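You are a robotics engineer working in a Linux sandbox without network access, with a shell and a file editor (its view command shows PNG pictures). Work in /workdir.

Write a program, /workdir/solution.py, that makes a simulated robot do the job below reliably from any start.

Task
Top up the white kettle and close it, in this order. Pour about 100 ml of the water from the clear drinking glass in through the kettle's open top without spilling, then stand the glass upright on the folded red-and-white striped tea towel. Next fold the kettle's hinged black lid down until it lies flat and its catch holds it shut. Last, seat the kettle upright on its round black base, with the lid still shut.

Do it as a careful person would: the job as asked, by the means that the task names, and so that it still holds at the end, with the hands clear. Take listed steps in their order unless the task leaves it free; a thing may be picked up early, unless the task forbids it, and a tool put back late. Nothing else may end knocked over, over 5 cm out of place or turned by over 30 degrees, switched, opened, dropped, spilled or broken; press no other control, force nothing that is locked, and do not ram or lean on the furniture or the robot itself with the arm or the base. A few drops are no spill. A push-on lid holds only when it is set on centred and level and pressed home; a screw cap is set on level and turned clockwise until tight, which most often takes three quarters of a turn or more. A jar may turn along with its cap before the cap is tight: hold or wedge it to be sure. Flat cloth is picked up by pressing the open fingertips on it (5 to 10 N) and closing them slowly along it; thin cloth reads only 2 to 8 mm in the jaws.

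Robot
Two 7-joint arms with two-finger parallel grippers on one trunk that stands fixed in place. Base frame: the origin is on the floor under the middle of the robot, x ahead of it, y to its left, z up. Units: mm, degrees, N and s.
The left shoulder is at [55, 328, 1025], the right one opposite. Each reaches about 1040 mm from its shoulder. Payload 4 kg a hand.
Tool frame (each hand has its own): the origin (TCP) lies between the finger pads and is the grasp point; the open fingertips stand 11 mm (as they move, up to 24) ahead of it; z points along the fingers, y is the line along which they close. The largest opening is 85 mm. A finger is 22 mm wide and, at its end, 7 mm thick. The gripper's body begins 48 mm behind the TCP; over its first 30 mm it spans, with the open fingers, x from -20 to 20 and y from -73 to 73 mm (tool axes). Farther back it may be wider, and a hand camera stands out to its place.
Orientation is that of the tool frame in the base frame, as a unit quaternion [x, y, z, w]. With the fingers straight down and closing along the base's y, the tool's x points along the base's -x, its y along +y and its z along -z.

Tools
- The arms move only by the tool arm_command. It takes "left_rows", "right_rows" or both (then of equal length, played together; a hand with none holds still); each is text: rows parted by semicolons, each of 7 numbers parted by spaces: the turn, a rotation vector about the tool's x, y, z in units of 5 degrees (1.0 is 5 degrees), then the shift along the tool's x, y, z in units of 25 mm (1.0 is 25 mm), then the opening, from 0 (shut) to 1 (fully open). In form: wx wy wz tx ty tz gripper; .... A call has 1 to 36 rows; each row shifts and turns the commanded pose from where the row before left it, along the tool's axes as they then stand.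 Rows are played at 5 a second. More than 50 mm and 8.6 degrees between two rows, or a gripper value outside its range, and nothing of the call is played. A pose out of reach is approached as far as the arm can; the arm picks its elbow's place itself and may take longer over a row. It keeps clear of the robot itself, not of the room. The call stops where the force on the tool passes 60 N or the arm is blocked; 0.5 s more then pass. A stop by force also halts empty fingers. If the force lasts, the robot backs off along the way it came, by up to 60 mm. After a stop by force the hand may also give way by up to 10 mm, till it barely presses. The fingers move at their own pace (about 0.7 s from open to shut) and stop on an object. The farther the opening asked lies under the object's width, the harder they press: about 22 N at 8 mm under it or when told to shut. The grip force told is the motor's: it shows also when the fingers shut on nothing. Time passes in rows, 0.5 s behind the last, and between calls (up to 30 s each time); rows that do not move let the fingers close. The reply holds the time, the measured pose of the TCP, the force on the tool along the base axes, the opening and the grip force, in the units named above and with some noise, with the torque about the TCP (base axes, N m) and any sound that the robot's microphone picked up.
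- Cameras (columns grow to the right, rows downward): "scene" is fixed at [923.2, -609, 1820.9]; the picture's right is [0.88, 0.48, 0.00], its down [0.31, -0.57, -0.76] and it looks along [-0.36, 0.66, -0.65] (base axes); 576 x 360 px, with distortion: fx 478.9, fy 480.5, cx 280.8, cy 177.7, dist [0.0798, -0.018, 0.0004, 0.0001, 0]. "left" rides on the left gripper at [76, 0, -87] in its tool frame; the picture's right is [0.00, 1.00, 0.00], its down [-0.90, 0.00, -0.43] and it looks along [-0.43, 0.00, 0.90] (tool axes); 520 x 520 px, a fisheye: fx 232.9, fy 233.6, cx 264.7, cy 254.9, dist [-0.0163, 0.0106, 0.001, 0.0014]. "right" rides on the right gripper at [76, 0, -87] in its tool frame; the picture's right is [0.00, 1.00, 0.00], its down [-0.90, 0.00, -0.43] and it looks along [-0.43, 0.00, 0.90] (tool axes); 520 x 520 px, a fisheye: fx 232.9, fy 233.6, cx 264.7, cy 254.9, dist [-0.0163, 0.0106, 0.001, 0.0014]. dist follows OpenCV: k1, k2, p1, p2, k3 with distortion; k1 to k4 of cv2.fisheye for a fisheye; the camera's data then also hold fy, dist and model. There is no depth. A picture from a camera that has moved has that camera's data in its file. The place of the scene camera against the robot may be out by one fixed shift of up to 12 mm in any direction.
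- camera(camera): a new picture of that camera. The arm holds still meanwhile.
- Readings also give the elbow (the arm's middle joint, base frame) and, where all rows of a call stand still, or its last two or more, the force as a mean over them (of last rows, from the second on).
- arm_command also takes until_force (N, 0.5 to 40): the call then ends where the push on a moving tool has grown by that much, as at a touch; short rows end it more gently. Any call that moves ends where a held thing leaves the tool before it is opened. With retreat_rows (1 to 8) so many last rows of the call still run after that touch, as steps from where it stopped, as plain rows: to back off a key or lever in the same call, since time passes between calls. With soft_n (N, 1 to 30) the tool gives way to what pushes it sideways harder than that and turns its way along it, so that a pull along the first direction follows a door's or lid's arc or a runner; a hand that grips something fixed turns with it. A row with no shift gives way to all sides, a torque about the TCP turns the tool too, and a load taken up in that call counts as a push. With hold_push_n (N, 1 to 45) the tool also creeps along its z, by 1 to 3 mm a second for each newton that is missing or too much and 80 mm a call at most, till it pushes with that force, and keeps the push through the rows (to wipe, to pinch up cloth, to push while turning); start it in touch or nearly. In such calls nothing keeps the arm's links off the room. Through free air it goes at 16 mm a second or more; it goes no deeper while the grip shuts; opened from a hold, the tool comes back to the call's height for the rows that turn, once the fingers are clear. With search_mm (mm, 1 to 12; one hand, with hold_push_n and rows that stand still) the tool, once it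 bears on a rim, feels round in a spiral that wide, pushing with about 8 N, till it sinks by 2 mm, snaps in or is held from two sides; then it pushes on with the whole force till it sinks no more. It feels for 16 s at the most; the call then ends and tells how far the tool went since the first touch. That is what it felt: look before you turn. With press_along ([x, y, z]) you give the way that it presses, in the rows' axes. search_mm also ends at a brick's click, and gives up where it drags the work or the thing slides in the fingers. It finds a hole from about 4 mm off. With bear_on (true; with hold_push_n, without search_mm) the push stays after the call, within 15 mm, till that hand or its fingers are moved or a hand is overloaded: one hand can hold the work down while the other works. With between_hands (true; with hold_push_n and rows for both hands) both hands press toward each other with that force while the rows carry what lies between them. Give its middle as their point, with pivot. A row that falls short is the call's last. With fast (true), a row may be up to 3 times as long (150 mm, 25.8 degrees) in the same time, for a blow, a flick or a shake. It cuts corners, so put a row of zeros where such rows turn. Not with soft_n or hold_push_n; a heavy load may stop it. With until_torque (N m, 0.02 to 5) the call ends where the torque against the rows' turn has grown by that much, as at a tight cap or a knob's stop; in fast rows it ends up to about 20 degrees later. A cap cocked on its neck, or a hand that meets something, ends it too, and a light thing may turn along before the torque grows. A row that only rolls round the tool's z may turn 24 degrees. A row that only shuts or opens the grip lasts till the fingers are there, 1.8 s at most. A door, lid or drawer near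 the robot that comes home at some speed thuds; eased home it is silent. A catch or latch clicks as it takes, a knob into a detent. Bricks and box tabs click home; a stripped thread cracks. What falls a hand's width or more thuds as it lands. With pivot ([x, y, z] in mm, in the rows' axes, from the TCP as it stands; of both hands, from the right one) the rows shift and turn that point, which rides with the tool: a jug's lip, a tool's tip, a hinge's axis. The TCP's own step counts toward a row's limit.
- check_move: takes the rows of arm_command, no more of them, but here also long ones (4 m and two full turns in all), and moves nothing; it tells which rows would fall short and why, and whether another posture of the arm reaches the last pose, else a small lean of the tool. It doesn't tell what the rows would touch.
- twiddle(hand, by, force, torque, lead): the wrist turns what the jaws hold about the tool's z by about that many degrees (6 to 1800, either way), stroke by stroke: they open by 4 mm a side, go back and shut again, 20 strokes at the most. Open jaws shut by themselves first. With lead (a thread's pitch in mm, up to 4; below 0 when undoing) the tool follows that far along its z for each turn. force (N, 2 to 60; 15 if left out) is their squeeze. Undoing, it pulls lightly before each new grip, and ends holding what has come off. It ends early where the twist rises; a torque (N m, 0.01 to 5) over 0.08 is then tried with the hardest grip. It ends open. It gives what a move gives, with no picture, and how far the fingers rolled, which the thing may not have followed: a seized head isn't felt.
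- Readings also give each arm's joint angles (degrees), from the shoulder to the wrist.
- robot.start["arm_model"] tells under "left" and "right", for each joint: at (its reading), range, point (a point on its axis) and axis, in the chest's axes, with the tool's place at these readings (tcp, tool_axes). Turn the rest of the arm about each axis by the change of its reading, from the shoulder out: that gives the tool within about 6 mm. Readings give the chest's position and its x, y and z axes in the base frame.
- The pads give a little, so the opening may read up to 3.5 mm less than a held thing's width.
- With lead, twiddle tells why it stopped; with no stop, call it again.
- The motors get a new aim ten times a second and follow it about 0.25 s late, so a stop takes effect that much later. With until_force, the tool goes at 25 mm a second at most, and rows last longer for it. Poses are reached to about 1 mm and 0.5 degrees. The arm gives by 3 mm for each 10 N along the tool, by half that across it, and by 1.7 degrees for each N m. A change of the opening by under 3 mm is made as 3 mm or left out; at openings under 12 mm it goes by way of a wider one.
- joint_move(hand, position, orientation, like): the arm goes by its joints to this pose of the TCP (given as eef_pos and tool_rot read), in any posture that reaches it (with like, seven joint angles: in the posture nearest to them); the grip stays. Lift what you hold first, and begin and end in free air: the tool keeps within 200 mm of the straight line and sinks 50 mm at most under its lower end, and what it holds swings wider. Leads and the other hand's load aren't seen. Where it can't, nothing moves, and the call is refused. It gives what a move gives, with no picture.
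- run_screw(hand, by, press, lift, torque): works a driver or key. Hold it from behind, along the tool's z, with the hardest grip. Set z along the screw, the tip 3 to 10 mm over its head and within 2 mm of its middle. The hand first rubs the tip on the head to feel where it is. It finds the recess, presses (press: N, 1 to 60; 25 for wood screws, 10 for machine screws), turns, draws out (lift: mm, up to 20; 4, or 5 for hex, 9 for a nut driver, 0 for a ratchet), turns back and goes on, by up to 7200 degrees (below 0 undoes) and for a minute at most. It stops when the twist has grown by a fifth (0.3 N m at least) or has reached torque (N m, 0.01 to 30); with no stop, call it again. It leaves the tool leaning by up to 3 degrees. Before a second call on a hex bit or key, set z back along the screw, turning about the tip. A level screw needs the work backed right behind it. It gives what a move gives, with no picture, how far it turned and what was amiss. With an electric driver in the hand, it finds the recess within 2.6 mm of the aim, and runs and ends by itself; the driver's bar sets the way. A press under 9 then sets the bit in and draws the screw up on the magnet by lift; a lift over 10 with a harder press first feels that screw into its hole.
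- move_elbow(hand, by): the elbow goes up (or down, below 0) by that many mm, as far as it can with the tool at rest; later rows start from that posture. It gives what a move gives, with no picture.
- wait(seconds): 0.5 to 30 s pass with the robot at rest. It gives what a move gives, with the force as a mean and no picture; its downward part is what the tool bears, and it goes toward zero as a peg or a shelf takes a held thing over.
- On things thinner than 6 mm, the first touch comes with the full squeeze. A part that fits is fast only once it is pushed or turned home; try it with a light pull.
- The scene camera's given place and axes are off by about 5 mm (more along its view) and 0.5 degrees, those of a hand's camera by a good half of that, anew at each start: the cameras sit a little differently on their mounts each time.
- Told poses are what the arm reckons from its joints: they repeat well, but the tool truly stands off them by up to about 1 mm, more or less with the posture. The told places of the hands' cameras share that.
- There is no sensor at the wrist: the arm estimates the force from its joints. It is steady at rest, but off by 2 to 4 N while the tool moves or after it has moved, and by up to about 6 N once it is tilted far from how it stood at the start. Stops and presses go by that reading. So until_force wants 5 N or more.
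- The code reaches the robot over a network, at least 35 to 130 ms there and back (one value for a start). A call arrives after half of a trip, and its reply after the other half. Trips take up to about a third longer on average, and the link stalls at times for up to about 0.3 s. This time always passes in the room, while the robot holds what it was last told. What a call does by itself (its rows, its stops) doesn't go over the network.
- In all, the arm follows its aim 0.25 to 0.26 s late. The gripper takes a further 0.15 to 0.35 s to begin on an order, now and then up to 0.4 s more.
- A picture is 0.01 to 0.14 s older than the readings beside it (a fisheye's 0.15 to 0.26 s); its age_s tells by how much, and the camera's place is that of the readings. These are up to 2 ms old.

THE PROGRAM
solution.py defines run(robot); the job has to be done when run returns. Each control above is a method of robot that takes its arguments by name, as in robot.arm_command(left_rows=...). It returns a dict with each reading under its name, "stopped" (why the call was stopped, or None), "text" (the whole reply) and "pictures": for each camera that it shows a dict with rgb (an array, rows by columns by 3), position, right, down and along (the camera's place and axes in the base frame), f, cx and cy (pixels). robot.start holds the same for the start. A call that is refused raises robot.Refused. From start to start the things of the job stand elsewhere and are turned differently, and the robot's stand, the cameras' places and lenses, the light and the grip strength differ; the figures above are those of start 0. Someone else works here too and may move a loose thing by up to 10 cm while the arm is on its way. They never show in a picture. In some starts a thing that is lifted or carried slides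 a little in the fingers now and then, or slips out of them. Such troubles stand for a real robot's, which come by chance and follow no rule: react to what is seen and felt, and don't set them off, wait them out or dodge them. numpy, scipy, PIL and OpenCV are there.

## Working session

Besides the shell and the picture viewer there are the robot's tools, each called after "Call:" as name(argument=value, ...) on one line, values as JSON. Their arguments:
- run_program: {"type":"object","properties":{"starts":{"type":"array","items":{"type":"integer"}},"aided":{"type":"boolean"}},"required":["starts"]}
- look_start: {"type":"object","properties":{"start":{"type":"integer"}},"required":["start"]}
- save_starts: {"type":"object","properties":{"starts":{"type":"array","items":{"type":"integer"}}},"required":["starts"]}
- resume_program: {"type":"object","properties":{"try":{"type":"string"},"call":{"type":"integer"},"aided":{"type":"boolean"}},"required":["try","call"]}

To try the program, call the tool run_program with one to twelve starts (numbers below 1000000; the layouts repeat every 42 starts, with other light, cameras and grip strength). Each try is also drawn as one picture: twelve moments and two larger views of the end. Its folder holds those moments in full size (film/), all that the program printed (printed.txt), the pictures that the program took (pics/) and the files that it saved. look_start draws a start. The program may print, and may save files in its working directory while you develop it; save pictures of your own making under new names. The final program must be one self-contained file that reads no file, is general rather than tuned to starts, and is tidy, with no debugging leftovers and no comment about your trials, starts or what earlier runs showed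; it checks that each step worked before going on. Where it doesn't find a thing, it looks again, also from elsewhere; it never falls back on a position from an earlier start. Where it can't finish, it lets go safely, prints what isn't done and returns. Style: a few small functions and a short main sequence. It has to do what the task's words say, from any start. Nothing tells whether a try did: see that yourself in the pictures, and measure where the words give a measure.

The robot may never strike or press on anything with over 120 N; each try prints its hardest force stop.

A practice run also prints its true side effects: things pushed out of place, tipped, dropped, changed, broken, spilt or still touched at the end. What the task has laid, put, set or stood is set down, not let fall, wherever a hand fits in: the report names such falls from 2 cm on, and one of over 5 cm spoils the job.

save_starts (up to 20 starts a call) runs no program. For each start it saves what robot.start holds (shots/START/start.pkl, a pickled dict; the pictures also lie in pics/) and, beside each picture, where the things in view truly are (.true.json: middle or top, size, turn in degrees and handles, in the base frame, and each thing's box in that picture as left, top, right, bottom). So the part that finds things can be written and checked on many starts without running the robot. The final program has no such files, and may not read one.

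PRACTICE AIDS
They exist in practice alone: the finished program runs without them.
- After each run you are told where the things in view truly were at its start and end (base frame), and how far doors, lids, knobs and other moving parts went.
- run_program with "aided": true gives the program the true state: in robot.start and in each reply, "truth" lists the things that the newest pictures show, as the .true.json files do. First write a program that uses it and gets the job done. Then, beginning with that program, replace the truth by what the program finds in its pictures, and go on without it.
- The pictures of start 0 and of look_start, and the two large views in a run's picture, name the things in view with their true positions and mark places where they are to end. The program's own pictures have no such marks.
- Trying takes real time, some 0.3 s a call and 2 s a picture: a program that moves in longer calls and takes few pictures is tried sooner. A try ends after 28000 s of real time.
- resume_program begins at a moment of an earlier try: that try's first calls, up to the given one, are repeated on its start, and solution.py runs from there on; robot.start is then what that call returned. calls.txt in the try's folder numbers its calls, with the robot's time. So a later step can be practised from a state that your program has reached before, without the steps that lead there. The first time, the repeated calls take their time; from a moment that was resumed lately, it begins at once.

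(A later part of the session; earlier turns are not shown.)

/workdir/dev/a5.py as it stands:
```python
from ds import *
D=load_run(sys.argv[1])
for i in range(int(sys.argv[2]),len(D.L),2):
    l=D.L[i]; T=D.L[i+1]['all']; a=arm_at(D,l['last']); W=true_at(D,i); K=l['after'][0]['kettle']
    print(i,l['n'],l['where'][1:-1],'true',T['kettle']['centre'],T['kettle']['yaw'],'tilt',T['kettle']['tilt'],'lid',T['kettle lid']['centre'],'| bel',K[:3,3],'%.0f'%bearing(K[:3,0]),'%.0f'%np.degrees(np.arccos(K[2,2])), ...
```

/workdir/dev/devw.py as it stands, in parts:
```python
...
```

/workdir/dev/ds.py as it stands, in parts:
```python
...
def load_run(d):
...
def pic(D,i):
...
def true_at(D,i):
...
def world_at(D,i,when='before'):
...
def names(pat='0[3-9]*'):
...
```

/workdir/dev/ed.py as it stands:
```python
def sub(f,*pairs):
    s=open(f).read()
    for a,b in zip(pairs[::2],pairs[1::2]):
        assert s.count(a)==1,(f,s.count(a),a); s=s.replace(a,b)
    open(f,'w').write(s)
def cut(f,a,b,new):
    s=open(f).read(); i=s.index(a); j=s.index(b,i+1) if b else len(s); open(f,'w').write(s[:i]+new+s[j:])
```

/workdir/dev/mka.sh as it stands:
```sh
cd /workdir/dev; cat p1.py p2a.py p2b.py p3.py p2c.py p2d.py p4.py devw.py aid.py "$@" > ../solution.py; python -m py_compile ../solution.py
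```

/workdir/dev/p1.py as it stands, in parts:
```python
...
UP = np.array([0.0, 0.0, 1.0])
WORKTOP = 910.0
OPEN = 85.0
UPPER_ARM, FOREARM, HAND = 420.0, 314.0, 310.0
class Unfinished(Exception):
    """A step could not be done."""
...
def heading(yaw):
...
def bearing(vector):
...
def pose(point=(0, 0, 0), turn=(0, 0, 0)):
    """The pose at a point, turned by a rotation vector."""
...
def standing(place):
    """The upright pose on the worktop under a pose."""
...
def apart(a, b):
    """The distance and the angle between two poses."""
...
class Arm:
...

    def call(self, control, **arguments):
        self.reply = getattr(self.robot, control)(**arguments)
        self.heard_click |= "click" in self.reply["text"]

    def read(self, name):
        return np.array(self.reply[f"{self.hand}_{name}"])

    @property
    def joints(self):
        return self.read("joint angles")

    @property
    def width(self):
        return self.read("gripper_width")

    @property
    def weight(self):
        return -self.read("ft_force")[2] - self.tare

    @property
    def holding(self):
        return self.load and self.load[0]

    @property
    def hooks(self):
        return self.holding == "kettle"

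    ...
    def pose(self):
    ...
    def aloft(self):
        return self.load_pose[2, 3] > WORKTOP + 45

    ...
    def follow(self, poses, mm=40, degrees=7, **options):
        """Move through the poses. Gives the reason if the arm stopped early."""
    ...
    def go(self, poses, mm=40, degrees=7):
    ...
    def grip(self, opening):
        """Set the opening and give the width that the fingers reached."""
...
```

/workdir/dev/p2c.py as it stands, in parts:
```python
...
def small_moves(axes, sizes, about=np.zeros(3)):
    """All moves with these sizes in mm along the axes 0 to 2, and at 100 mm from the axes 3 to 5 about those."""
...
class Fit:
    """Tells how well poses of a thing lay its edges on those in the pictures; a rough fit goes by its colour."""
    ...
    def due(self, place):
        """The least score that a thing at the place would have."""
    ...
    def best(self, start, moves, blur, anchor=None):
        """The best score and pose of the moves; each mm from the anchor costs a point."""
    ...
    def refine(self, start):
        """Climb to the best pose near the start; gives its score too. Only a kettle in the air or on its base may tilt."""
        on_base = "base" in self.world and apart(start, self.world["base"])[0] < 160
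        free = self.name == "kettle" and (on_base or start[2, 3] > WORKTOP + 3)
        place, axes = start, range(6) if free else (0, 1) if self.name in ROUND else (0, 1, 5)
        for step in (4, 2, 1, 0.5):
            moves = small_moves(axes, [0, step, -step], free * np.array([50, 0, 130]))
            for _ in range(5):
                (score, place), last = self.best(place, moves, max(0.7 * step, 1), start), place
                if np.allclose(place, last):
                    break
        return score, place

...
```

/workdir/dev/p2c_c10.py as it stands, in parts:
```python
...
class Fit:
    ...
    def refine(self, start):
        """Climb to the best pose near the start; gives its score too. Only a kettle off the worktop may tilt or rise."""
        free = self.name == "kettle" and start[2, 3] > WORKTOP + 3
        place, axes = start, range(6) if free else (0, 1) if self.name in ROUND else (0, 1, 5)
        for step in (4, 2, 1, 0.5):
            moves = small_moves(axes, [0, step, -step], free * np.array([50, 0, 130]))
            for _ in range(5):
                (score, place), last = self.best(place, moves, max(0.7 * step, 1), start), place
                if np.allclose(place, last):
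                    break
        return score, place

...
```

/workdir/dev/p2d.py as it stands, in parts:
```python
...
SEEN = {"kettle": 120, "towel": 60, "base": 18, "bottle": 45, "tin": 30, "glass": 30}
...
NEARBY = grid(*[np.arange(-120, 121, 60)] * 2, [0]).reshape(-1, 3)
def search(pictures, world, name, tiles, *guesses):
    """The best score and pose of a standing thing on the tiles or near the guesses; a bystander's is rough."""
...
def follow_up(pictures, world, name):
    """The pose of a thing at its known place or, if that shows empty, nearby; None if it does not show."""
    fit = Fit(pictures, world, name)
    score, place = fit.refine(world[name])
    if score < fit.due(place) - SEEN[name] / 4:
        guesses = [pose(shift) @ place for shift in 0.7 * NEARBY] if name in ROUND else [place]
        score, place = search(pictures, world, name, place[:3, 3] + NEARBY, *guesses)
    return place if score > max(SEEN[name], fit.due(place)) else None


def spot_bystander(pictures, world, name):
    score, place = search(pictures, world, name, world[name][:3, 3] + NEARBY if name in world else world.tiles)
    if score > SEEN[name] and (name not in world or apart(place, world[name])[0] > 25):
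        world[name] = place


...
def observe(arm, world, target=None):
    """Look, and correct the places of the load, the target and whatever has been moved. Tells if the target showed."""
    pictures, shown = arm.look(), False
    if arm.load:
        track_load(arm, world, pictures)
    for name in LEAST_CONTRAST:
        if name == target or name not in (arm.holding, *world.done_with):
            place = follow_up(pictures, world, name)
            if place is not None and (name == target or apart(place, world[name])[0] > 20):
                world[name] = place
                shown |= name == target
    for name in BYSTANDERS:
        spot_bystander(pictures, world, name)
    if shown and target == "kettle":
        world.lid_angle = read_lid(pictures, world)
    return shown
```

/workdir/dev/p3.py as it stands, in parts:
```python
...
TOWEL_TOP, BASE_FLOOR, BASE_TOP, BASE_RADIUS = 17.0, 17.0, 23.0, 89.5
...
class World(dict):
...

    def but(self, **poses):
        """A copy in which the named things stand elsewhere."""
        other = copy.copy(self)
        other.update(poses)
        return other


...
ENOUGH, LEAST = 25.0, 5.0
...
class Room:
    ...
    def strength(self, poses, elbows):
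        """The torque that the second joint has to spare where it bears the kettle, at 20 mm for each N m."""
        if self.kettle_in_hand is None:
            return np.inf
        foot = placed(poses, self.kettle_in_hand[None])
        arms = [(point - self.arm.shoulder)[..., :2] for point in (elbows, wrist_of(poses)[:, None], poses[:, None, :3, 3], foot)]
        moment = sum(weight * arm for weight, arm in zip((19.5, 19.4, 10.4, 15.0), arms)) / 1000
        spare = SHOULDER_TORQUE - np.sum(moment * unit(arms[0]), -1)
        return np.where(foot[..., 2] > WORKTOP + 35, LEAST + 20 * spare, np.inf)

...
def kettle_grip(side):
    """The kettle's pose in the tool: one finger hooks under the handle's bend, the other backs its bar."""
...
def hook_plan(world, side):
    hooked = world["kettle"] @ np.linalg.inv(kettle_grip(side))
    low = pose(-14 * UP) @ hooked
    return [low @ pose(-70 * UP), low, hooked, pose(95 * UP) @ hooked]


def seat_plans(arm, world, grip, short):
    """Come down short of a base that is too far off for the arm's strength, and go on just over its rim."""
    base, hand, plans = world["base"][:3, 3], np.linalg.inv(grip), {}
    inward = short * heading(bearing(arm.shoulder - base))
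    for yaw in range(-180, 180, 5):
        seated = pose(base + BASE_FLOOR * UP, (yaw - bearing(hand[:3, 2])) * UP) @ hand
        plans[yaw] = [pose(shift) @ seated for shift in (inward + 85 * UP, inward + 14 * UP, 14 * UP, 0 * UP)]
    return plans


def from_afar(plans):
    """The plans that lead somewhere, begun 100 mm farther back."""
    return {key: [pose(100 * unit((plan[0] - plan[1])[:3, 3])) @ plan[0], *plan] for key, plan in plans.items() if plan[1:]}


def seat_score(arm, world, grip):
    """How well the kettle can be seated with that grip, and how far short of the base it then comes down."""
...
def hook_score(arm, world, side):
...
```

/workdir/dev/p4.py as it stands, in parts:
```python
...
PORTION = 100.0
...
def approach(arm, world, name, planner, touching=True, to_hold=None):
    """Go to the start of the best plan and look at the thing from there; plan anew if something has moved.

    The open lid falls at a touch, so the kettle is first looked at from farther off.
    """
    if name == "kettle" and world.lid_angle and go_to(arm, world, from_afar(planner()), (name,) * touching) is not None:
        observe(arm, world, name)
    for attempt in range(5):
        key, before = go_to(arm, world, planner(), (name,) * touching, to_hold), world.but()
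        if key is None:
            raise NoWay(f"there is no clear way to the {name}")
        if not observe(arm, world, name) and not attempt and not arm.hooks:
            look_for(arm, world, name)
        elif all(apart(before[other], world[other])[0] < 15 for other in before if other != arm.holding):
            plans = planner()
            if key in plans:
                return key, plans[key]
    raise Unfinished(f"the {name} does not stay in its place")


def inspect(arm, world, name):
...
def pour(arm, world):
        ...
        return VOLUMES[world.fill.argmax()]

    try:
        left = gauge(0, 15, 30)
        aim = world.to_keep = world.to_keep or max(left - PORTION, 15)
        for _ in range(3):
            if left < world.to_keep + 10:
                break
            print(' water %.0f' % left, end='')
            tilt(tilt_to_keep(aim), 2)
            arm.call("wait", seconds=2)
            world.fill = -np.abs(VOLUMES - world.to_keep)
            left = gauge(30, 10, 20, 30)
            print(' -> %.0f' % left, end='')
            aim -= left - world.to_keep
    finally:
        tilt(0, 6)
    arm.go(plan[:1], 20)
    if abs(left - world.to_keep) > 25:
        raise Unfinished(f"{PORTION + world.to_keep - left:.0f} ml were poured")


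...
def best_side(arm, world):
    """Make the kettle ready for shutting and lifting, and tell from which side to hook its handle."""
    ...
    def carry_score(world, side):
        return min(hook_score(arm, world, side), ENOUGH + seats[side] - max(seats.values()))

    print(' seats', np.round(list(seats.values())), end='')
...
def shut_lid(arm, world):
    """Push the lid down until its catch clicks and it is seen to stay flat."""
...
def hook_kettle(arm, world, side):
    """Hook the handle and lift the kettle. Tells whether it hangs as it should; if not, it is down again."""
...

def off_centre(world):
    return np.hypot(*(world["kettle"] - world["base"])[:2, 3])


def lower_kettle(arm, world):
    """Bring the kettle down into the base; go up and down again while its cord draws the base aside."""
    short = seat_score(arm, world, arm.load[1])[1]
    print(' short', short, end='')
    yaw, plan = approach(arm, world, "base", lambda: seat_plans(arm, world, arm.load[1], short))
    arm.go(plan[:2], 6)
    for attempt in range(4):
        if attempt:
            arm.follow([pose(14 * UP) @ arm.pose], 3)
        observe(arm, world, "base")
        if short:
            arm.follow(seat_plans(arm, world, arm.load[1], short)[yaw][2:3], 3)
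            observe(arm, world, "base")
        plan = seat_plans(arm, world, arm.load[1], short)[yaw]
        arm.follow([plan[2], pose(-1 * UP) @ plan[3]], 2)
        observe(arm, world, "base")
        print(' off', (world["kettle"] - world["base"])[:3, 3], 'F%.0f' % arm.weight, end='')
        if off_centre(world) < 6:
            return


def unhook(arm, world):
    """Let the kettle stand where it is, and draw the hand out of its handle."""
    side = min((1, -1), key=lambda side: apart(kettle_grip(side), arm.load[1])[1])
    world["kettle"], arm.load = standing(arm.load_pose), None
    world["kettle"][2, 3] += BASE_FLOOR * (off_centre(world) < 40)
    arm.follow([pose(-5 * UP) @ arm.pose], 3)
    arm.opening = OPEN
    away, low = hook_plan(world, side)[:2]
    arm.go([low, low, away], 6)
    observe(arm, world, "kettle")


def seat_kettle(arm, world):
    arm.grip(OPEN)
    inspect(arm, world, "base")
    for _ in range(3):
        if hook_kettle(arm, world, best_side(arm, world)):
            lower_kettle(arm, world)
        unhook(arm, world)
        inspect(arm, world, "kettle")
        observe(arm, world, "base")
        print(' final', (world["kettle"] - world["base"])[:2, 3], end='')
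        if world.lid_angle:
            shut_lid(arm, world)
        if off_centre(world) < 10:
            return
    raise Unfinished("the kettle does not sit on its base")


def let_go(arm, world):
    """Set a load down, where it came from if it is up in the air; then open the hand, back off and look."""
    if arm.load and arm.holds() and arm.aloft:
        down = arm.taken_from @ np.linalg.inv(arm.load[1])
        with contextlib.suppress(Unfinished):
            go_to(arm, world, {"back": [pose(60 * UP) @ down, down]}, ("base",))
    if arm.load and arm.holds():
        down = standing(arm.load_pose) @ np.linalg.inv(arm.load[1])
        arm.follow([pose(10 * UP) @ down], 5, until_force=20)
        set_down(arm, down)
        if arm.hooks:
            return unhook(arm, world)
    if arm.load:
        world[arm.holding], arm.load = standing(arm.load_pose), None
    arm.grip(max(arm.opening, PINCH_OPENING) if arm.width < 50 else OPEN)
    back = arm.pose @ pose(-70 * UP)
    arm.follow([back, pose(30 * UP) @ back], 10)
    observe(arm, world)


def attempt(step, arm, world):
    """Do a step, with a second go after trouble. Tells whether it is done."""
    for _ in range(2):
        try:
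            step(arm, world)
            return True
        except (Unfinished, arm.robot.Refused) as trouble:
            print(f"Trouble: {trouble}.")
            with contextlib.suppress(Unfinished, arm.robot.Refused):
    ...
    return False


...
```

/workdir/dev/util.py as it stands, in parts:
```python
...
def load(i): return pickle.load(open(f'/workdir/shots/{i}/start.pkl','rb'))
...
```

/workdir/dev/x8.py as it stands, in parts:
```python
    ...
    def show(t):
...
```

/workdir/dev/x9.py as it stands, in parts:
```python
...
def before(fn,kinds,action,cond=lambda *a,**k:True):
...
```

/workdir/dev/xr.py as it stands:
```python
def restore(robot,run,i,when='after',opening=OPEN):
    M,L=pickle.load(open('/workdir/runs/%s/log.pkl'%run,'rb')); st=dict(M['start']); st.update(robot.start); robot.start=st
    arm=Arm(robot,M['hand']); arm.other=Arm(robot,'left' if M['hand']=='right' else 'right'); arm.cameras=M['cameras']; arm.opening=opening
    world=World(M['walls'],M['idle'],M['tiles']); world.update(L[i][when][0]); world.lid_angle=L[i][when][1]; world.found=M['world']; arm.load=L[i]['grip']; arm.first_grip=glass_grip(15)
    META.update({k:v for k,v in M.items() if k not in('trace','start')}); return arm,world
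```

View /workdir/dev/v.png

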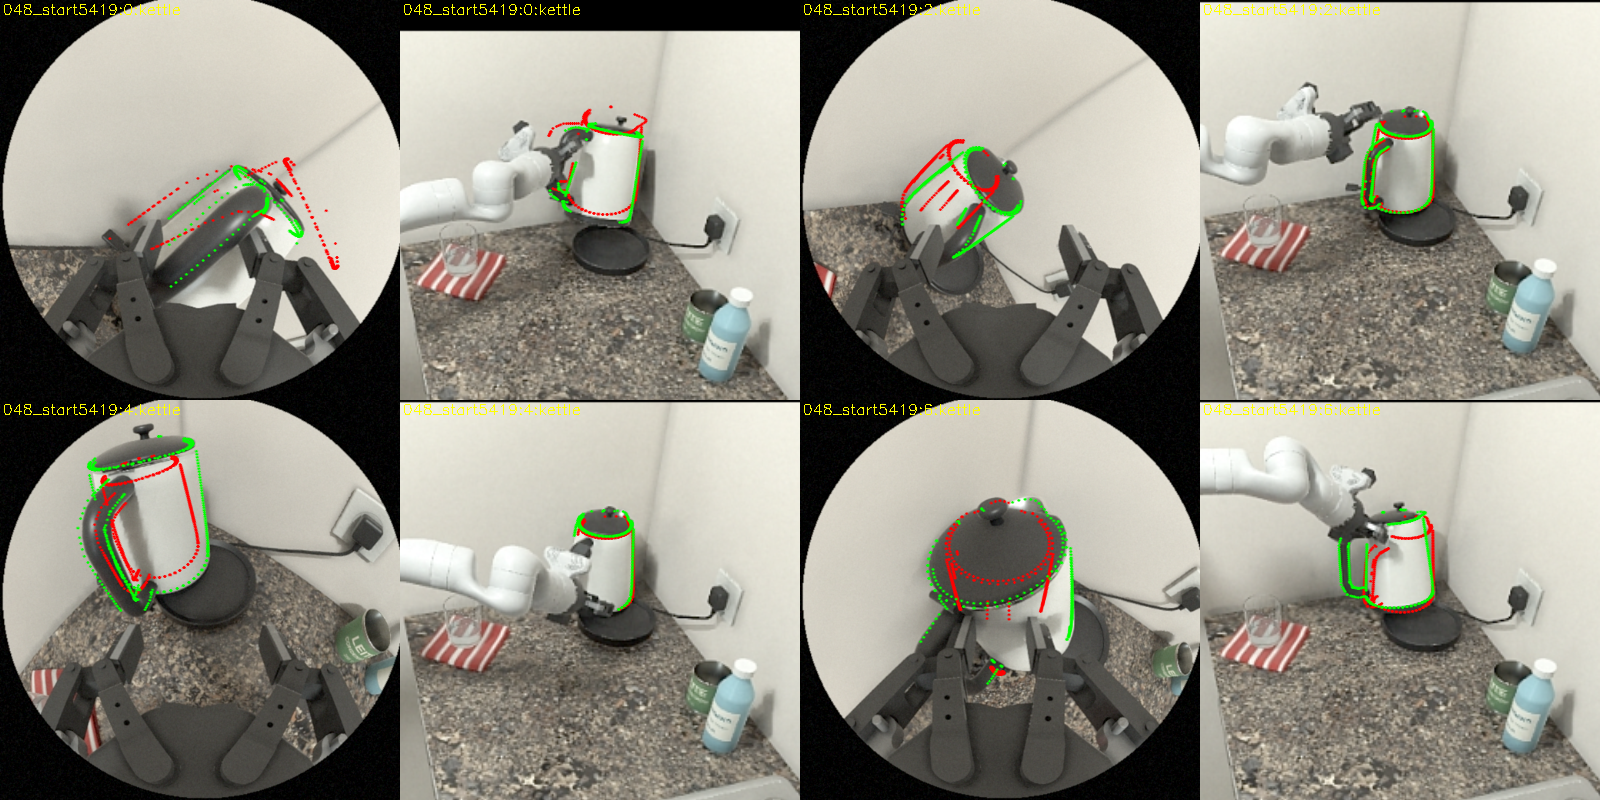

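```bash
cd /workdir/dev; python - <<'E'
from ed import *
sub('p3.py','''    def but(self, **poses):''','''    def resting(self, name, place):
        """The pose of a thing that stands under the place; the kettle may stand in its base or on the rim."""
        off_centre = np.hypot(*(place - self["base"])[:2, 3]) if name == "kettle" else np.inf
        return pose(np.interp(off_centre, [10, 30, 90, 165], [BASE_FLOOR, BASE_TOP, BASE_TOP, 0]) * UP) @ standing(place)

    def but(self, **poses):''')
sub('p4.py','''    world["kettle"], arm.load = standing(arm.load_pose), None
    world["kettle"][2, 3] += BASE_FLOOR * (off_centre(world) < 40)
''','''    world["kettle"], arm.load = world.resting("kettle", arm.load_pose), None
''','''        world[arm.holding], arm.load = standing(arm.load_pose), None
''','''        world[arm.holding], arm.load = world.resting(arm.holding, arm.load_pose), None
''')
sub('p2c.py','''        on_base = "base" in self.world and apart(start, self.world["base"])[0] < 160
        free = self.name == "kettle" and (on_base or start[2, 3] > WORKTOP + 3)
''','''        free = self.name == "kettle" and start[2, 3] > WORKTOP + 3
''')
sub('p2d.py','''        score, place = search(pictures, world, name, place[:3, 3] + NEARBY, *guesses)
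''','''        tiles = [world.resting(name, pose(shift) @ place)[:3, 3] for shift in NEARBY]
        score, place = search(pictures, world, name, tiles, *guesses)
''')
E
cat > a12.py <<'E'
from ds import *
D=load_run('048_start5419')
for i in (2,4,6):
    w=world_at(D,2); W=true_at(D,i); ps=[pic(D,i),pic(D,i+1)]
    for dx,dy,dyaw in ((0,0,0),(30,-40,20),(-60,0,-30),(20,-80,0)):
        w['kettle']=w.resting('kettle',pose((dx,dy,0))@world_at(D,2)['kettle']@pose(turn=dyaw*UP)); t=time.time()
        P=follow_up(ps,w,'kettle'); f=Fit(ps,w,'kettle')
        print(i,w['kettle'][:3,3],P is not None and (P[:3,3],apart(P,W['kettle']),f.refine(P)[0],f.due(P)),W['kettle'][:3,3],'%.1fs'%(time.time()-t))
E
python a12.py
```

```text
2 [955.8 324.3 927. ] (array([940.7, 394.5, 933.6]), (np.float64(4.383809731421252), np.float64(0.6228875490739627)), np.float64(338.1486511230469), 120.02000000000001) [938.  397.9 933. ] 14.5s
2 [985.8 284.3 933. ] (array([939.3, 393.1, 933. ]), (np.float64(5.004493972382642), np.float64(0.33443979286451336)), np.float64(336.0910339355469), 118.83000000000001) [938.  397.9 933. ] 13.2s
2 [895.8 324.3 933. ] (array([939.2, 393.1, 933. ]), (np.float64(4.995473645518905), np.float64(0.33443979286451336)), np.float64(332.83209228515625), 117.98) [938.  397.9 933. ] 10.6s
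2 [975.8 244.3 933. ] (array([938.2, 392.7, 932.8]), (np.float64(5.234880528859063), np.float64(0.4394029473074754)), np.float64(332.92687225341797), 118.66000000000001) [938.  397.9 933. ] 12.3s
4 [955.8 324.3 927. ] (array([939.8, 395.1, 929.9]), (np.float64(4.544931463967258), np.float64(0.9568134934308171)), np.float64(322.9859924316406), 98.60000000000001) [938.  397.9 933. ] 13.6s
4 [985.8 284.3 933. ] (array([939.8, 395.4, 930. ]), (np.float64(4.3365802013271955), np.float64(0.9360107421330693)), np.float64(322.9587707519531), 98.60000000000001) [938.  397.9 933. ] 10.6s
4 [895.8 324.3 933. ] (array([939.7, 395.4, 930. ]), (np.float64(4.296292039165343), np.float64(0.9413864089496822)), np.float64(324.9021759033203), 98.60000000000001) [938.  397.9 933. ] 12.8s
4 [975.8 244.3 933. ] (array([939.8, 395.2, 930. ]), (np.float64(4.430523754834534), np.float64(0.9548843176540006)), np.float64(323.322265625), 98.77000000000001) [938.  397.9 933. ] 12.0s
6 [955.8 324.3 927. ] (array([946.1, 381. , 934.4]), (np.float64(6.740079115025389), np.float64(4.274924890995494)), np.float64(300.3104553222656), 89.93) [941.  385.4 933.9] 12.6s
6 [985.8 284.3 933. ] (array([947.3, 390.4, 931.6]), (np.float64(8.360037326719358), np.float64(19.06496375657637)), np.float64(251.57443886239787), 82.79) [941.  385.4 933.9] 10.2s
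6 [895.8 324.3 933. ] (array([953.3, 424.7, 920.4]), (np.float64(43.401354521681704), np.float64(25.472230843190577)), np.float64(147.25741958618164), 119.51) [941.  385.4 933.9] 10.7s
6 [975.8 244.3 933. ] (array([944.2, 380.7, 934.7]), (np.float64(5.697328792107177), np.float64(2.8117707235384874)), np.float64(291.4012145996094), 87.72000000000001) [941.  385.4 933.9] 10.5s
```

```bash
cd /workdir/dev; sh mka.sh xr.py x11.py
```

```text
(no output)
```

Call:
resume_program(try="045_start5419", call=445, aided=true)

```text
start 5419: the program ran to its end; ended at 828 s after 143 calls; force stops 0; side effects: none; picture: runs/049_start5419/film.png
truly, at the start (base frame, mm): drinking glass middle [608.0, 65.0, 956.0], turned 143.0 degrees; kettle middle [881.0, -23.0, 1008.0], turned 89.0 degrees; folded tea towel middle [604.0, 340.0, 918.0], turned 143.0 degrees; kettle lid middle [880.0, -1.0, 1166.0], turned to 81.8 degrees (shut 0.0, open 82.0); kettle base top [953.0, 324.0, 927.0], turned -107.0 degrees
truly, at the end (base frame, mm): drinking glass middle [601.0, 338.0, 973.0], turned 170.0 degrees; kettle middle [930.0, 332.0, 1024.0], turned 130.0 degrees; folded tea towel middle [604.0, 340.0, 918.0], turned 144.0 degrees; kettle lid middle [948.0, 310.0, 1125.0], turned to -0.0 degrees (shut 0.0, open 82.0); kettle base middle [950.0, 305.0, 921.0], turned -12.0 degrees; kettle base plug middle [1088.0, 140.0, 1080.0], turned -90.0 degrees; kettle base cord middle [1048.0, 271.0, 958.0]; top kitchen unit drawer middle [725.0, 199.0, 787.0], slid to 0.0 (shut 0.0, open 475.0); empty condensed milk tin middle [1030.0, 30.0, 951.0], turned -180.0 degrees; washing-up liquid cap middle [1008.0, -69.0, 1091.0], turned -90.0 degrees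; bottle of washing-up liquid middle [1008.0, -69.0, 1002.0], turned -90.0 degrees
truly, parts that move: kettle lid turns from 0 (shut) to 82 (open) degrees: 81.8 at the start, -0 to 81.8 on the way, -0 at the end; kettle switch turns from 0 (shut) to 14 (open) degrees: 0 at the start, 0 to 0 on the way, 0 at the end; top kitchen unit drawer slides from 0 (shut) to 475 (open) mm: 0 at the start, 0 to 0 on the way, 0 at the end; second kitchen unit drawer slides from 0 (shut) to 475 (open) mm: 0 at the start, 0 to 0 on the way, 0 at the end
 short 0Trouble: the kettle has slipped from the hand.
 MOVED2 ke 25 ERR2 ke 23/19 MOVED4 ba 22 seats [ 5. 20.] arrange [  0. -30.] unwind MOVED8 ke 35 arrange [  0. -30.] arrange [  0. -30.] cannotTrouble: there is no clear way to the kettle.
False
```

```bash
cd /workdir/dev; sed -i "s/K=l\['after'\]\[0\]\['kettle'\]/K=l['after'][0]['kettle'] if 'after' in l else None\n    if K is None: continue/" a5.py; python a5.py 049_start5419 0; python lk.py 049_start5419:2:kettle 049_start5419:4:kettle 049_start5419:6:kettle 049_start5419:8:kettle
```

```text
0 2 ['observe'] true [927.0, 408.0, 1071.0] -172.0 tilt 24 lid [979.0, 443.0, 1154.0] | bel [954.3 410.  999.5] 170 3 tool yaw 47 base [953. 324.] [955.9 324.2]
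2 9 ['let_go', 'observe'] true [882.0, 322.0, 1032.0] -175.0 tilt 5 lid [916.0, 319.0, 1130.0] | bel [931.7 329.7 931.9] 167 4 tool yaw 35 base [949. 304.] [955.9 324.2]
4 17 ['seat_kettle', 'inspect', 'approach', 'observe'] true [909.0, 302.0, 1029.0] -154.0 tilt 3 lid [939.0, 310.0, 1129.0] | bel [931.7 329.7 931.9] 167 4 tool yaw 40 base [949. 304.] [952.9 302.7]
6 21 ['seat_kettle', 'inspect', 'approach', 'observe'] true [908.0, 297.0, 1029.0] -148.0 tilt 3 lid [938.0, 308.0, 1129.0] | bel [931.7 329.7 931.9] 167 4 tool yaw 40 base [949. 304.] [952.9 302.7]
8 47 ['seat_kettle', 'best_side', 'arrange_kettle', 'approach', 'observe'] true [927.0, 285.0, 1024.0] -141.0 tilt 0 lid [949.0, 302.0, 1125.0] | bel [953.  303.2 925.1] -142 0 tool yaw 62 base [949. 304.] [952.9 302.7]
10 52 ['seat_kettle', 'best_side', 'arrange_kettle', 'approach', 'observe'] true [927.0, 285.0, 1024.0] -141.0 tilt 0 lid [949.0, 302.0, 1125.0] | bel [954.  302.5 923.9] -141 1 tool yaw 38 base [949. 304.] [952.9 302.7]
12 68 ['seat_kettle', 'best_side', 'arrange_kettle', 'observe'] true [920.0, 301.0, 1024.0] -170.0 tilt 0 lid [947.0, 305.0, 1125.0] | bel [953.2 302.8 925.1] -170 0 tool yaw 8 base [949. 304.] [952.9 302.7]
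14 78 ['seat_kettle', 'best_side', 'arrange_kettle', 'approach', 'observe'] true [920.0, 301.0, 1024.0] -170.0 tilt 0 lid [947.0, 305.0, 1125.0] | bel [953.4 303.6 924.4] -170 0 tool yaw 35 base [949. 304.] [952.9 302.7]
16 94 ['seat_kettle', 'best_side', 'arrange_kettle', 'observe'] true [922.0, 319.0, 1024.0] 161.0 tilt 0 lid [949.0, 309.0, 1125.0] | bel [953.3 306.9 925.2] 162 1 tool yaw 5 base [950. 305.] [952.9 302.7]
18 107 ['seat_kettle', 'best_side', 'arrange_kettle', 'approach', 'observe'] true [922.0, 319.0, 1024.0] 161.0 tilt 0 lid [949.0, 309.0, 1125.0] | bel [955.1 307.2 923.9] 162 0 tool yaw 57 base [950. 305.] [952.9 302.7]
20 123 ['seat_kettle', 'best_side', 'arrange_kettle', 'observe'] true [930.0, 332.0, 1024.0] 130.0 tilt 0 lid [948.0, 310.0, 1125.0] | bel [954.3 305.2 924.9] 131 0 tool yaw 26 base [950. 305.] [952.9 302.7]
22 137 ['seat_kettle', 'hook_kettle', 'inspect', 'approach', 'observe'] true [930.0, 332.0, 1024.0] 130.0 tilt 0 lid [948.0, 310.0, 1125.0] | bel [951.4 306.9 922.2] 129 1 tool yaw 20 base [950. 305.] [952.9 302.7]
24 142 ['let_go', 'observe'] true [930.0, 332.0, 1024.0] 130.0 tilt 0 lid [948.0, 310.0, 1125.0] | bel [951.4 306.9 922.2] 129 1 tool yaw 20 base [950. 305.] [952.9 302.7]
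049_start5419:2:kettle ['attempt', 'let_go', 'observe', 'observe'] before 127 after 249 truth 284 (79+223)
049_start5419:4:kettle ['attempt', 'seat_kettle', 'inspect', 'approach', 'observe', 'observe'] before 185 after 185 truth 283 (126+141)
049_start5419:6:kettle ['attempt', 'seat_kettle', 'inspect', 'approach', 'observe', 'observe'] before 190 after 190 truth 275 (141+132)
049_start5419:8:kettle ['attempt', 'seat_kettle', 'best_side', 'arrange_kettle', 'approach', 'observe', 'observe'] before 51 after 356 truth 355 (125+229)
```

View /workdir/dev/v.png

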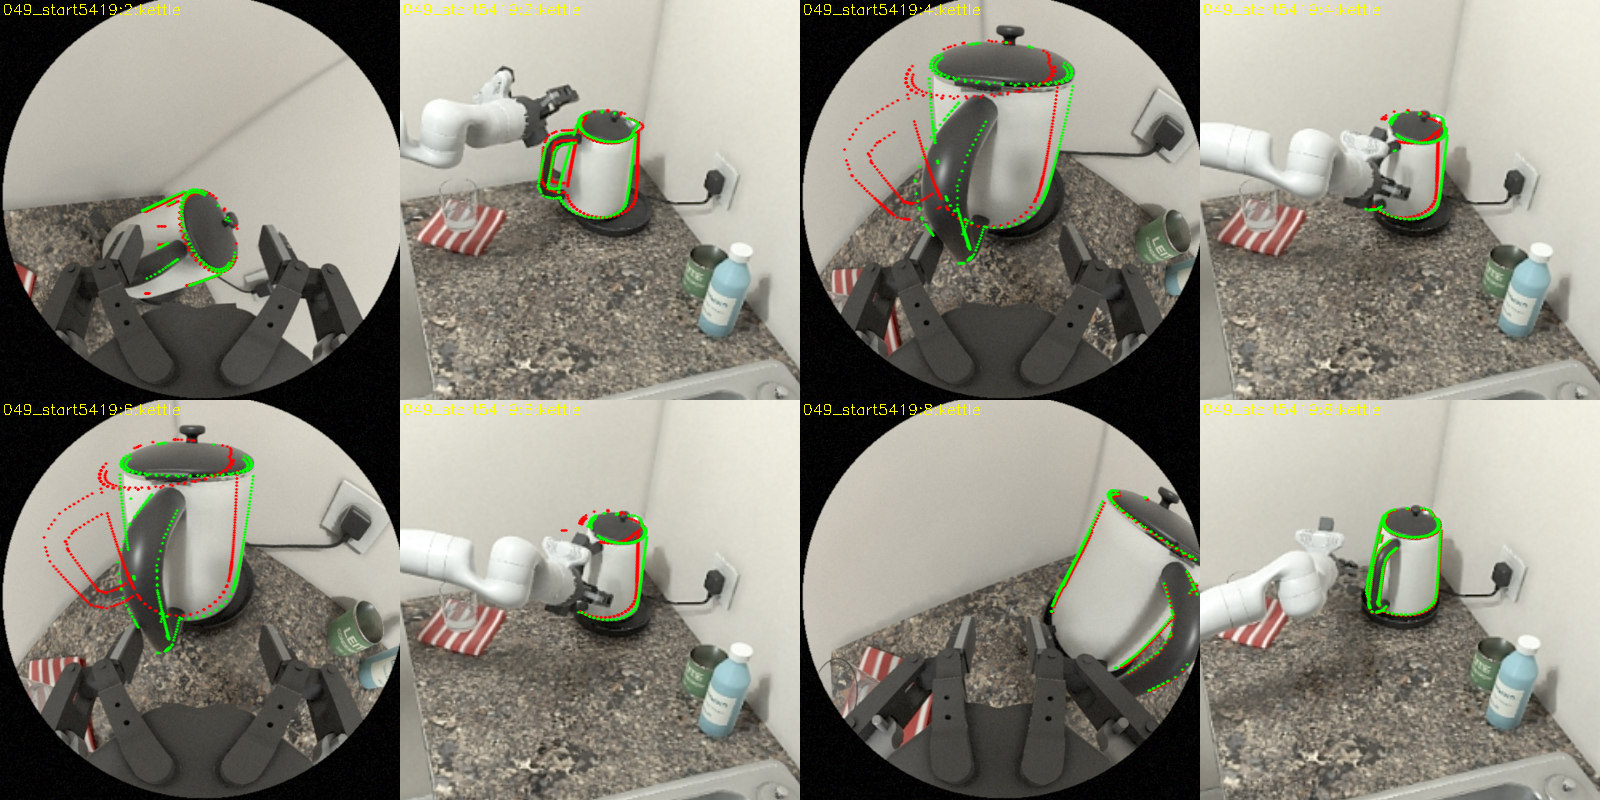

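```bash
cd /workdir/dev; cat > a13.py <<'E'
from ds import *
R_=[]
for d in names('04[34]*'):
    D=load_run(d)
    for i in range(0,len(D.L)-1,2):
        l=D.L[i]
        if 'after' not in l or (l['load'] and l['load'][0]=='kettle'): continue
        w=world_at(D,i,'after'); f=Fit([pic(D,i),pic(D,i+1)],w,'kettle'); P=w['kettle']
        s=f.best(P,small_moves((0,1),(0,1.5,-1.5)),1)[0]; R_.append((s,f.due(P),l['name']=='kettle',P[2,3]>913))
R_=np.array(R_); pickle.dump(R_,open('kr.pkl','wb'))
for t in (0,1):
  for z in (0,1):
    r=R_[(R_[:,2]==t)&(R_[:,3]==z)]
    if len(r): print(t,z,len(r),np.percentile(r[:,0]/r[:,1],[0,1,5,25,50,90]).round(2).tolist(),np.percentile(r[:,0],[0,5,50]))
E
time python a13.py
```

```text
0 0 120 [1.53, 1.99, 2.16, 2.47, 2.77, 3.38] [199.7 243.6 358.7]
0 1 20 [1.79, 1.83, 2.0, 2.35, 2.5, 3.04] [250.1 274.5 369.7]
1 0 152 [1.25, 1.6, 1.98, 2.37, 2.68, 3.13] [ 82.9 207.3 337.1]
1 1 42 [1.69, 1.74, 2.0, 2.29, 2.51, 3.04] [212.8 214.8 319.1]
real	0m12.329s
user	0m11.495s
sys	0m0.790s
```

```bash
cd /workdir/dev; python - <<'E'
from ed import *
sub('p2d.py','''    """The pose of a thing at its known place or, if that shows empty, nearby; None if it does not show."""
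''','''    """The pose of a thing at its known place or, if it fits badly there, nearby; None if it does not show."""
''','''    if score < fit.due(place) - SEEN[name] / 4:
''','''    if score < (2.2 * fit.due(place) if name == "kettle" else fit.due(place) - SEEN[name] / 4):
''','''(name == target or apart(place, world[name])[0] > 20)''','''(name == target or displacement(name, world[name], place) > 20)''',
'''def spot_bystander''','''def displacement(name, before, after):
    """How far a thing has moved; the turn only counts for the kettle, at its handle."""
    mm, degrees = apart(before, after)
    return max(mm, 2 * degrees * (name == "kettle"))


def spot_bystander''')
sub('p4.py','''        elif all(apart(before[other], world[other])[0] < 15 for other in before if other != arm.holding):
''','''        elif all(displacement(other, before[other], world[other]) < 15 for other in before if other != arm.holding):
''','''    if abs(left - world.to_keep) > 25:
        raise Unfinished(f"{PORTION + world.to_keep - left:.0f} ml were poured")
''','''    poured = PORTION + world.to_keep - left
    if poured < 0.75 * PORTION:
        raise Unfinished(f"only {poured:.0f} ml were poured")
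    print(f"About {poured:.0f} ml were poured.")
''','''            print(' water %.0f' % left, end='')
''','','''            print(' -> %.0f' % left, end='')
''','','''def off_centre(world):
    return np.hypot(*(world["kettle"] - world["base"])[:2, 3])


''','','''        if off_centre(world) < 6:''','''        if world.off_centre < 6:''',
'''        return min(hook_score(arm, world, side), ENOUGH + seats[side] - max(seats.values()))
''','''        return ENOUGH if world.seated else min(hook_score(arm, world, side), ENOUGH + seats[side] - max(seats.values()))
''','''    """Do a step, with a second go after trouble. Tells whether it is done."""
    for _ in range(2):''','''    """Do a step, with further goes after trouble. Tells whether it is done."""
    for _ in range(3):''')
cut('p4.py','def seat_kettle','def let_go','''def carry_kettle(arm, world):
    side = best_side(arm, world)
    if not world.seated:
        if hook_kettle(arm, world, side):
            lower_kettle(arm, world)
        unhook(arm, world)


def seat_kettle(arm, world):
    """Carry the kettle to its base, until it is seen to sit there with its lid shut."""
    for tries_left in (3, 2, 1, 0):
        arm.grip(OPEN)
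        if world.off_centre < 100:
            inspect(arm, world, "kettle")
            observe(arm, world, "base")
            print(' final', (world["kettle"] - world["base"])[:2, 3], end='')
        else:
            inspect(arm, world, "base")
        if world.lid_angle:
            shut_lid(arm, world)
        if world.seated:
            return
        if tries_left:
            carry_kettle(arm, world)
    raise Unfinished("the kettle does not sit on its base")


''')
sub('p3.py','''    def resting(self, name, place):
        """The pose of a thing that stands under the place; the kettle may stand in its base or on the rim."""
        off_centre = np.hypot(*(place - self["base"])[:2, 3]) if name == "kettle" else np.inf
''','''    @property
    def off_centre(self):
        return np.hypot(*(self["kettle"] - self["base"])[:2, 3])

    @property
    def seated(self):
        return self.off_centre < 10

    def resting(self, name, place):
        """The pose of a thing that stands under the place; the kettle may stand in its base or on the rim."""
        off_centre = self.but(kettle=place).off_centre if name == "kettle" else np.inf
''')
E
grep -n "off_centre(" p[1-4].py p2?.py; sh mka.sh xr.py x11.py
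```

```text
p3.py:46:    def off_centre(self):
```

Call:
resume_program(try="045_start5419", call=445, aided=true)

```text
start 5419: the program ran to its end; ended at 852 s after 158 calls; force stops 0; side effects: none; picture: runs/050_start5419/film.png
truly, at the start (base frame, mm): drinking glass middle [608.0, 65.0, 956.0], turned 143.0 degrees; kettle middle [881.0, -23.0, 1008.0], turned 89.0 degrees; folded tea towel middle [604.0, 340.0, 918.0], turned 143.0 degrees; kettle lid middle [880.0, -1.0, 1166.0], turned to 81.8 degrees (shut 0.0, open 82.0); kettle base top [953.0, 324.0, 927.0], turned -107.0 degrees
truly, at the end (base frame, mm): drinking glass middle [601.0, 338.0, 973.0], turned 170.0 degrees; kettle middle [947.0, 337.0, 1028.0], turned -97.0 degrees; folded tea towel middle [604.0, 340.0, 918.0], turned 144.0 degrees; kettle lid middle [950.0, 355.0, 1131.0], turned to -0.0 degrees (shut 0.0, open 82.0); kettle switch middle [849.0, 332.0, 949.0], turned to 0.0 degrees (shut 0.0, open 14.0); kettle base middle [951.0, 317.0, 921.0], turned -12.0 degrees; kettle base plug middle [1088.0, 140.0, 1080.0], turned -90.0 degrees; kettle base cord middle [1045.0, 277.0, 962.0]; top kitchen unit drawer middle [725.0, 199.0, 787.0], slid to 0.0 (shut 0.0, open 475.0); empty condensed milk tin middle [1030.0, 30.0, 951.0], turned -180.0 degrees; washing-up liquid cap middle [1008.0, -69.0, 1091.0], turned -90.0 degrees; bottle of washing-up liquid middle [1008.0, -69.0, 1002.0], turned -90.0 degrees
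truly, parts that move: kettle lid turns from 0 (shut) to 82 (open) degrees: 81.8 at the start, -0 to 81.8 on the way, -0 at the end; kettle switch turns from 0 (shut) to 14 (open) degrees: 0 at the start, 0 to 0 on the way, 0 at the end; top kitchen unit drawer slides from 0 (shut) to 475 (open) mm: 0 at the start, 0 to 0 on the way, 0 at the end; second kitchen unit drawer slides from 0 (shut) to 475 (open) mm: 0 at the start, 0 to 0 on the way, 0 at the end
 short 0Trouble: the kettle has slipped from the hand.
 MOVED2 ke 62 final [-25.9  65.7] seats [ 5. 20.] arrange [ 0. 23.] arrange [ 0. 30.] ERR12 ke 6/1 ERR14 ke 6/1 ERR18 ke 7/2 lift 13Trouble: the arm stopped: stopped in row 16 (left hand): the arm was blocked; the commanded pose is now the measured one.
 final [ 3.3 61.4] seats [ 5. 20.] arrange [ 0. 15.] ERR28 ke 7/2 ERR30 ke 6/1Trouble: there is no clear way to the kettle.
False
```

```bash
cd /workdir/dev; python - <<'E'
from ed import *
sub('p1.py','''WORKTOP = 910.0
''','''WORKTOP, LOW = 910.0, 50.0
''','''> WORKTOP + 45''','''> WORKTOP + LOW''')
sub('p3.py','foot[..., 2] > WORKTOP + 35','foot[..., 2] > WORKTOP + LOW','''    hooked = world["kettle"] @ np.linalg.inv(kettle_grip(side))
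    low = pose(-14 * UP) @ hooked
    return [low @ pose(-70 * UP), low, hooked, pose(95 * UP) @ hooked]
''','''    """A kettle that is over its base already is only just lifted; else it has to clear the cord."""
    hooked = world["kettle"] @ np.linalg.inv(kettle_grip(side))
    low, lift = pose(-14 * UP) @ hooked, 22 if world.over_base else 95
    return [low @ pose(-70 * UP), low, hooked, pose(lift * UP) @ hooked]
''','''    @property
    def seated(self):''','''    @property
    def over_base(self):
        return self.off_centre < 100

    @property
    def seated(self):''')
cut('p3.py','def seat_plans','def from_afar','''def seating(world, grip, yaw):
    """The pose of the tool, pointing along yaw, with the kettle in the base's dish."""
    hand = np.linalg.inv(grip)
    return pose(world["base"][:3, 3] + BASE_FLOOR * UP, (yaw - bearing(hand[:3, 2])) * UP) @ hand


def seat_plans(arm, world, grip, short):
    """Come down short of a base that is too far off for the arm's strength, and go on just over its rim."""
    inward = short * heading(bearing(arm.shoulder - world["base"][:3, 3]))
    shifts = [pose(shift) for shift in (inward + 85 * UP, inward + 14 * UP, 14 * UP, 0 * UP)]
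    return {yaw: list(shifts @ seating(world, grip, yaw)) for yaw in range(-180, 180, 5)}


''')
cut('p4.py','def lower_kettle','def unhook','''def lower_kettle(arm, world):
    """Bring the kettle down into the base; go up and down again while its cord draws the base aside."""
    if arm.aloft:
        short = seat_score(arm, world, arm.load[1])[1]
        print(' short', short, end='')
        arm.go(approach(arm, world, "base", lambda: seat_plans(arm, world, arm.load[1], short))[1][:2], 6)
    yaw = bearing(arm.pose[:3, 2])
    for attempt in range(4):
        if attempt:
            arm.follow([pose(14 * UP) @ arm.pose], 3)
        observe(arm, world, "base")
        if world.off_centre > 12:
            arm.follow([pose(14 * UP) @ seating(world, arm.load[1], yaw)], 3)
            observe(arm, world, "base")
        arm.follow([pose(rise * UP) @ seating(world, arm.load[1], yaw) for rise in (14, -1)], 2)
        observe(arm, world, "base")
        print(' off', (world["kettle"] - world["base"])[:3, 3], 'F%.0f' % arm.weight, end='')
        if world.off_centre < 6:
            return


''')
sub('p4.py','if world.off_centre < 100:','if world.over_base:')
E
sh mka.sh xr.py x11.py
```

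```text
(no output)
```

Call:
resume_program(try="045_start5419", call=445, aided=true)

```text
start 5419: the program ran to its end; ended at 830 s after 141 calls; force stops 0; side effects: none; picture: runs/051_start5419/film.png
truly, at the start (base frame, mm): drinking glass middle [608.0, 65.0, 956.0], turned 143.0 degrees; kettle middle [881.0, -23.0, 1008.0], turned 89.0 degrees; folded tea towel middle [604.0, 340.0, 918.0], turned 143.0 degrees; kettle lid middle [880.0, -1.0, 1166.0], turned to 81.8 degrees (shut 0.0, open 82.0); kettle base top [953.0, 324.0, 927.0], turned -107.0 degrees
truly, at the end (base frame, mm): drinking glass middle [601.0, 338.0, 973.0], turned 170.0 degrees; kettle middle [946.0, 316.0, 1027.0], turned -108.0 degrees; folded tea towel middle [604.0, 340.0, 918.0], turned 144.0 degrees; kettle lid middle [953.0, 334.0, 1130.0], turned to -0.0 degrees (shut 0.0, open 82.0); kettle switch middle [848.0, 329.0, 950.0], turned to -0.0 degrees (shut 0.0, open 14.0); kettle base middle [946.0, 312.0, 921.0], turned -13.0 degrees; kettle base cord middle [1044.0, 274.0, 961.0]; kettle base plug middle [1088.0, 140.0, 1080.0], turned -90.0 degrees; empty condensed milk tin middle [1030.0, 30.0, 951.0], turned -180.0 degrees; top kitchen unit drawer middle [725.0, 199.0, 787.0], slid to 0.0 (shut 0.0, open 475.0); washing-up liquid cap middle [1008.0, -69.0, 1091.0], turned -90.0 degrees; bottle of washing-up liquid middle [1008.0, -69.0, 1002.0], turned -90.0 degrees; second kitchen unit drawer middle [725.0, 199.0, 642.0], slid to 0.0 (shut 0.0, open 475.0)
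truly, parts that move: kettle lid turns from 0 (shut) to 82 (open) degrees: 81.8 at the start, -0 to 81.8 on the way, -0 at the end; kettle switch turns from 0 (shut) to 14 (open) degrees: 0 at the start, 0 to 0 on the way, -0 at the end; top kitchen unit drawer slides from 0 (shut) to 475 (open) mm: 0 at the start, 0 to 0 on the way, 0 at the end; second kitchen unit drawer slides from 0 (shut) to 475 (open) mm: 0 at the start, 0 to 0 on the way, 0 at the end
 short 0Trouble: the kettle has slipped from the hand.
 MOVED2 ke 48 ERR2 ke 3/171 final [-28.3  48.4] seats [ 5. 20.] arrange [ 0. 45.] ERR16 ke 5/2 lift 11Trouble: the arm stopped: stopped in row 4 (left hand): the arm was blocked; the commanded pose is now the measured one.
 MOVED18 ke 18 ERR20 ke 5/1 final [ 3.  40.3] seats [ 5. 20.] ERR24 ke 5/1 ERR26 ke 6/2 lift 11Trouble: the arm stopped: stopped in row 4 (left hand): the arm was blocked; the commanded pose is now the measured one.
False
```

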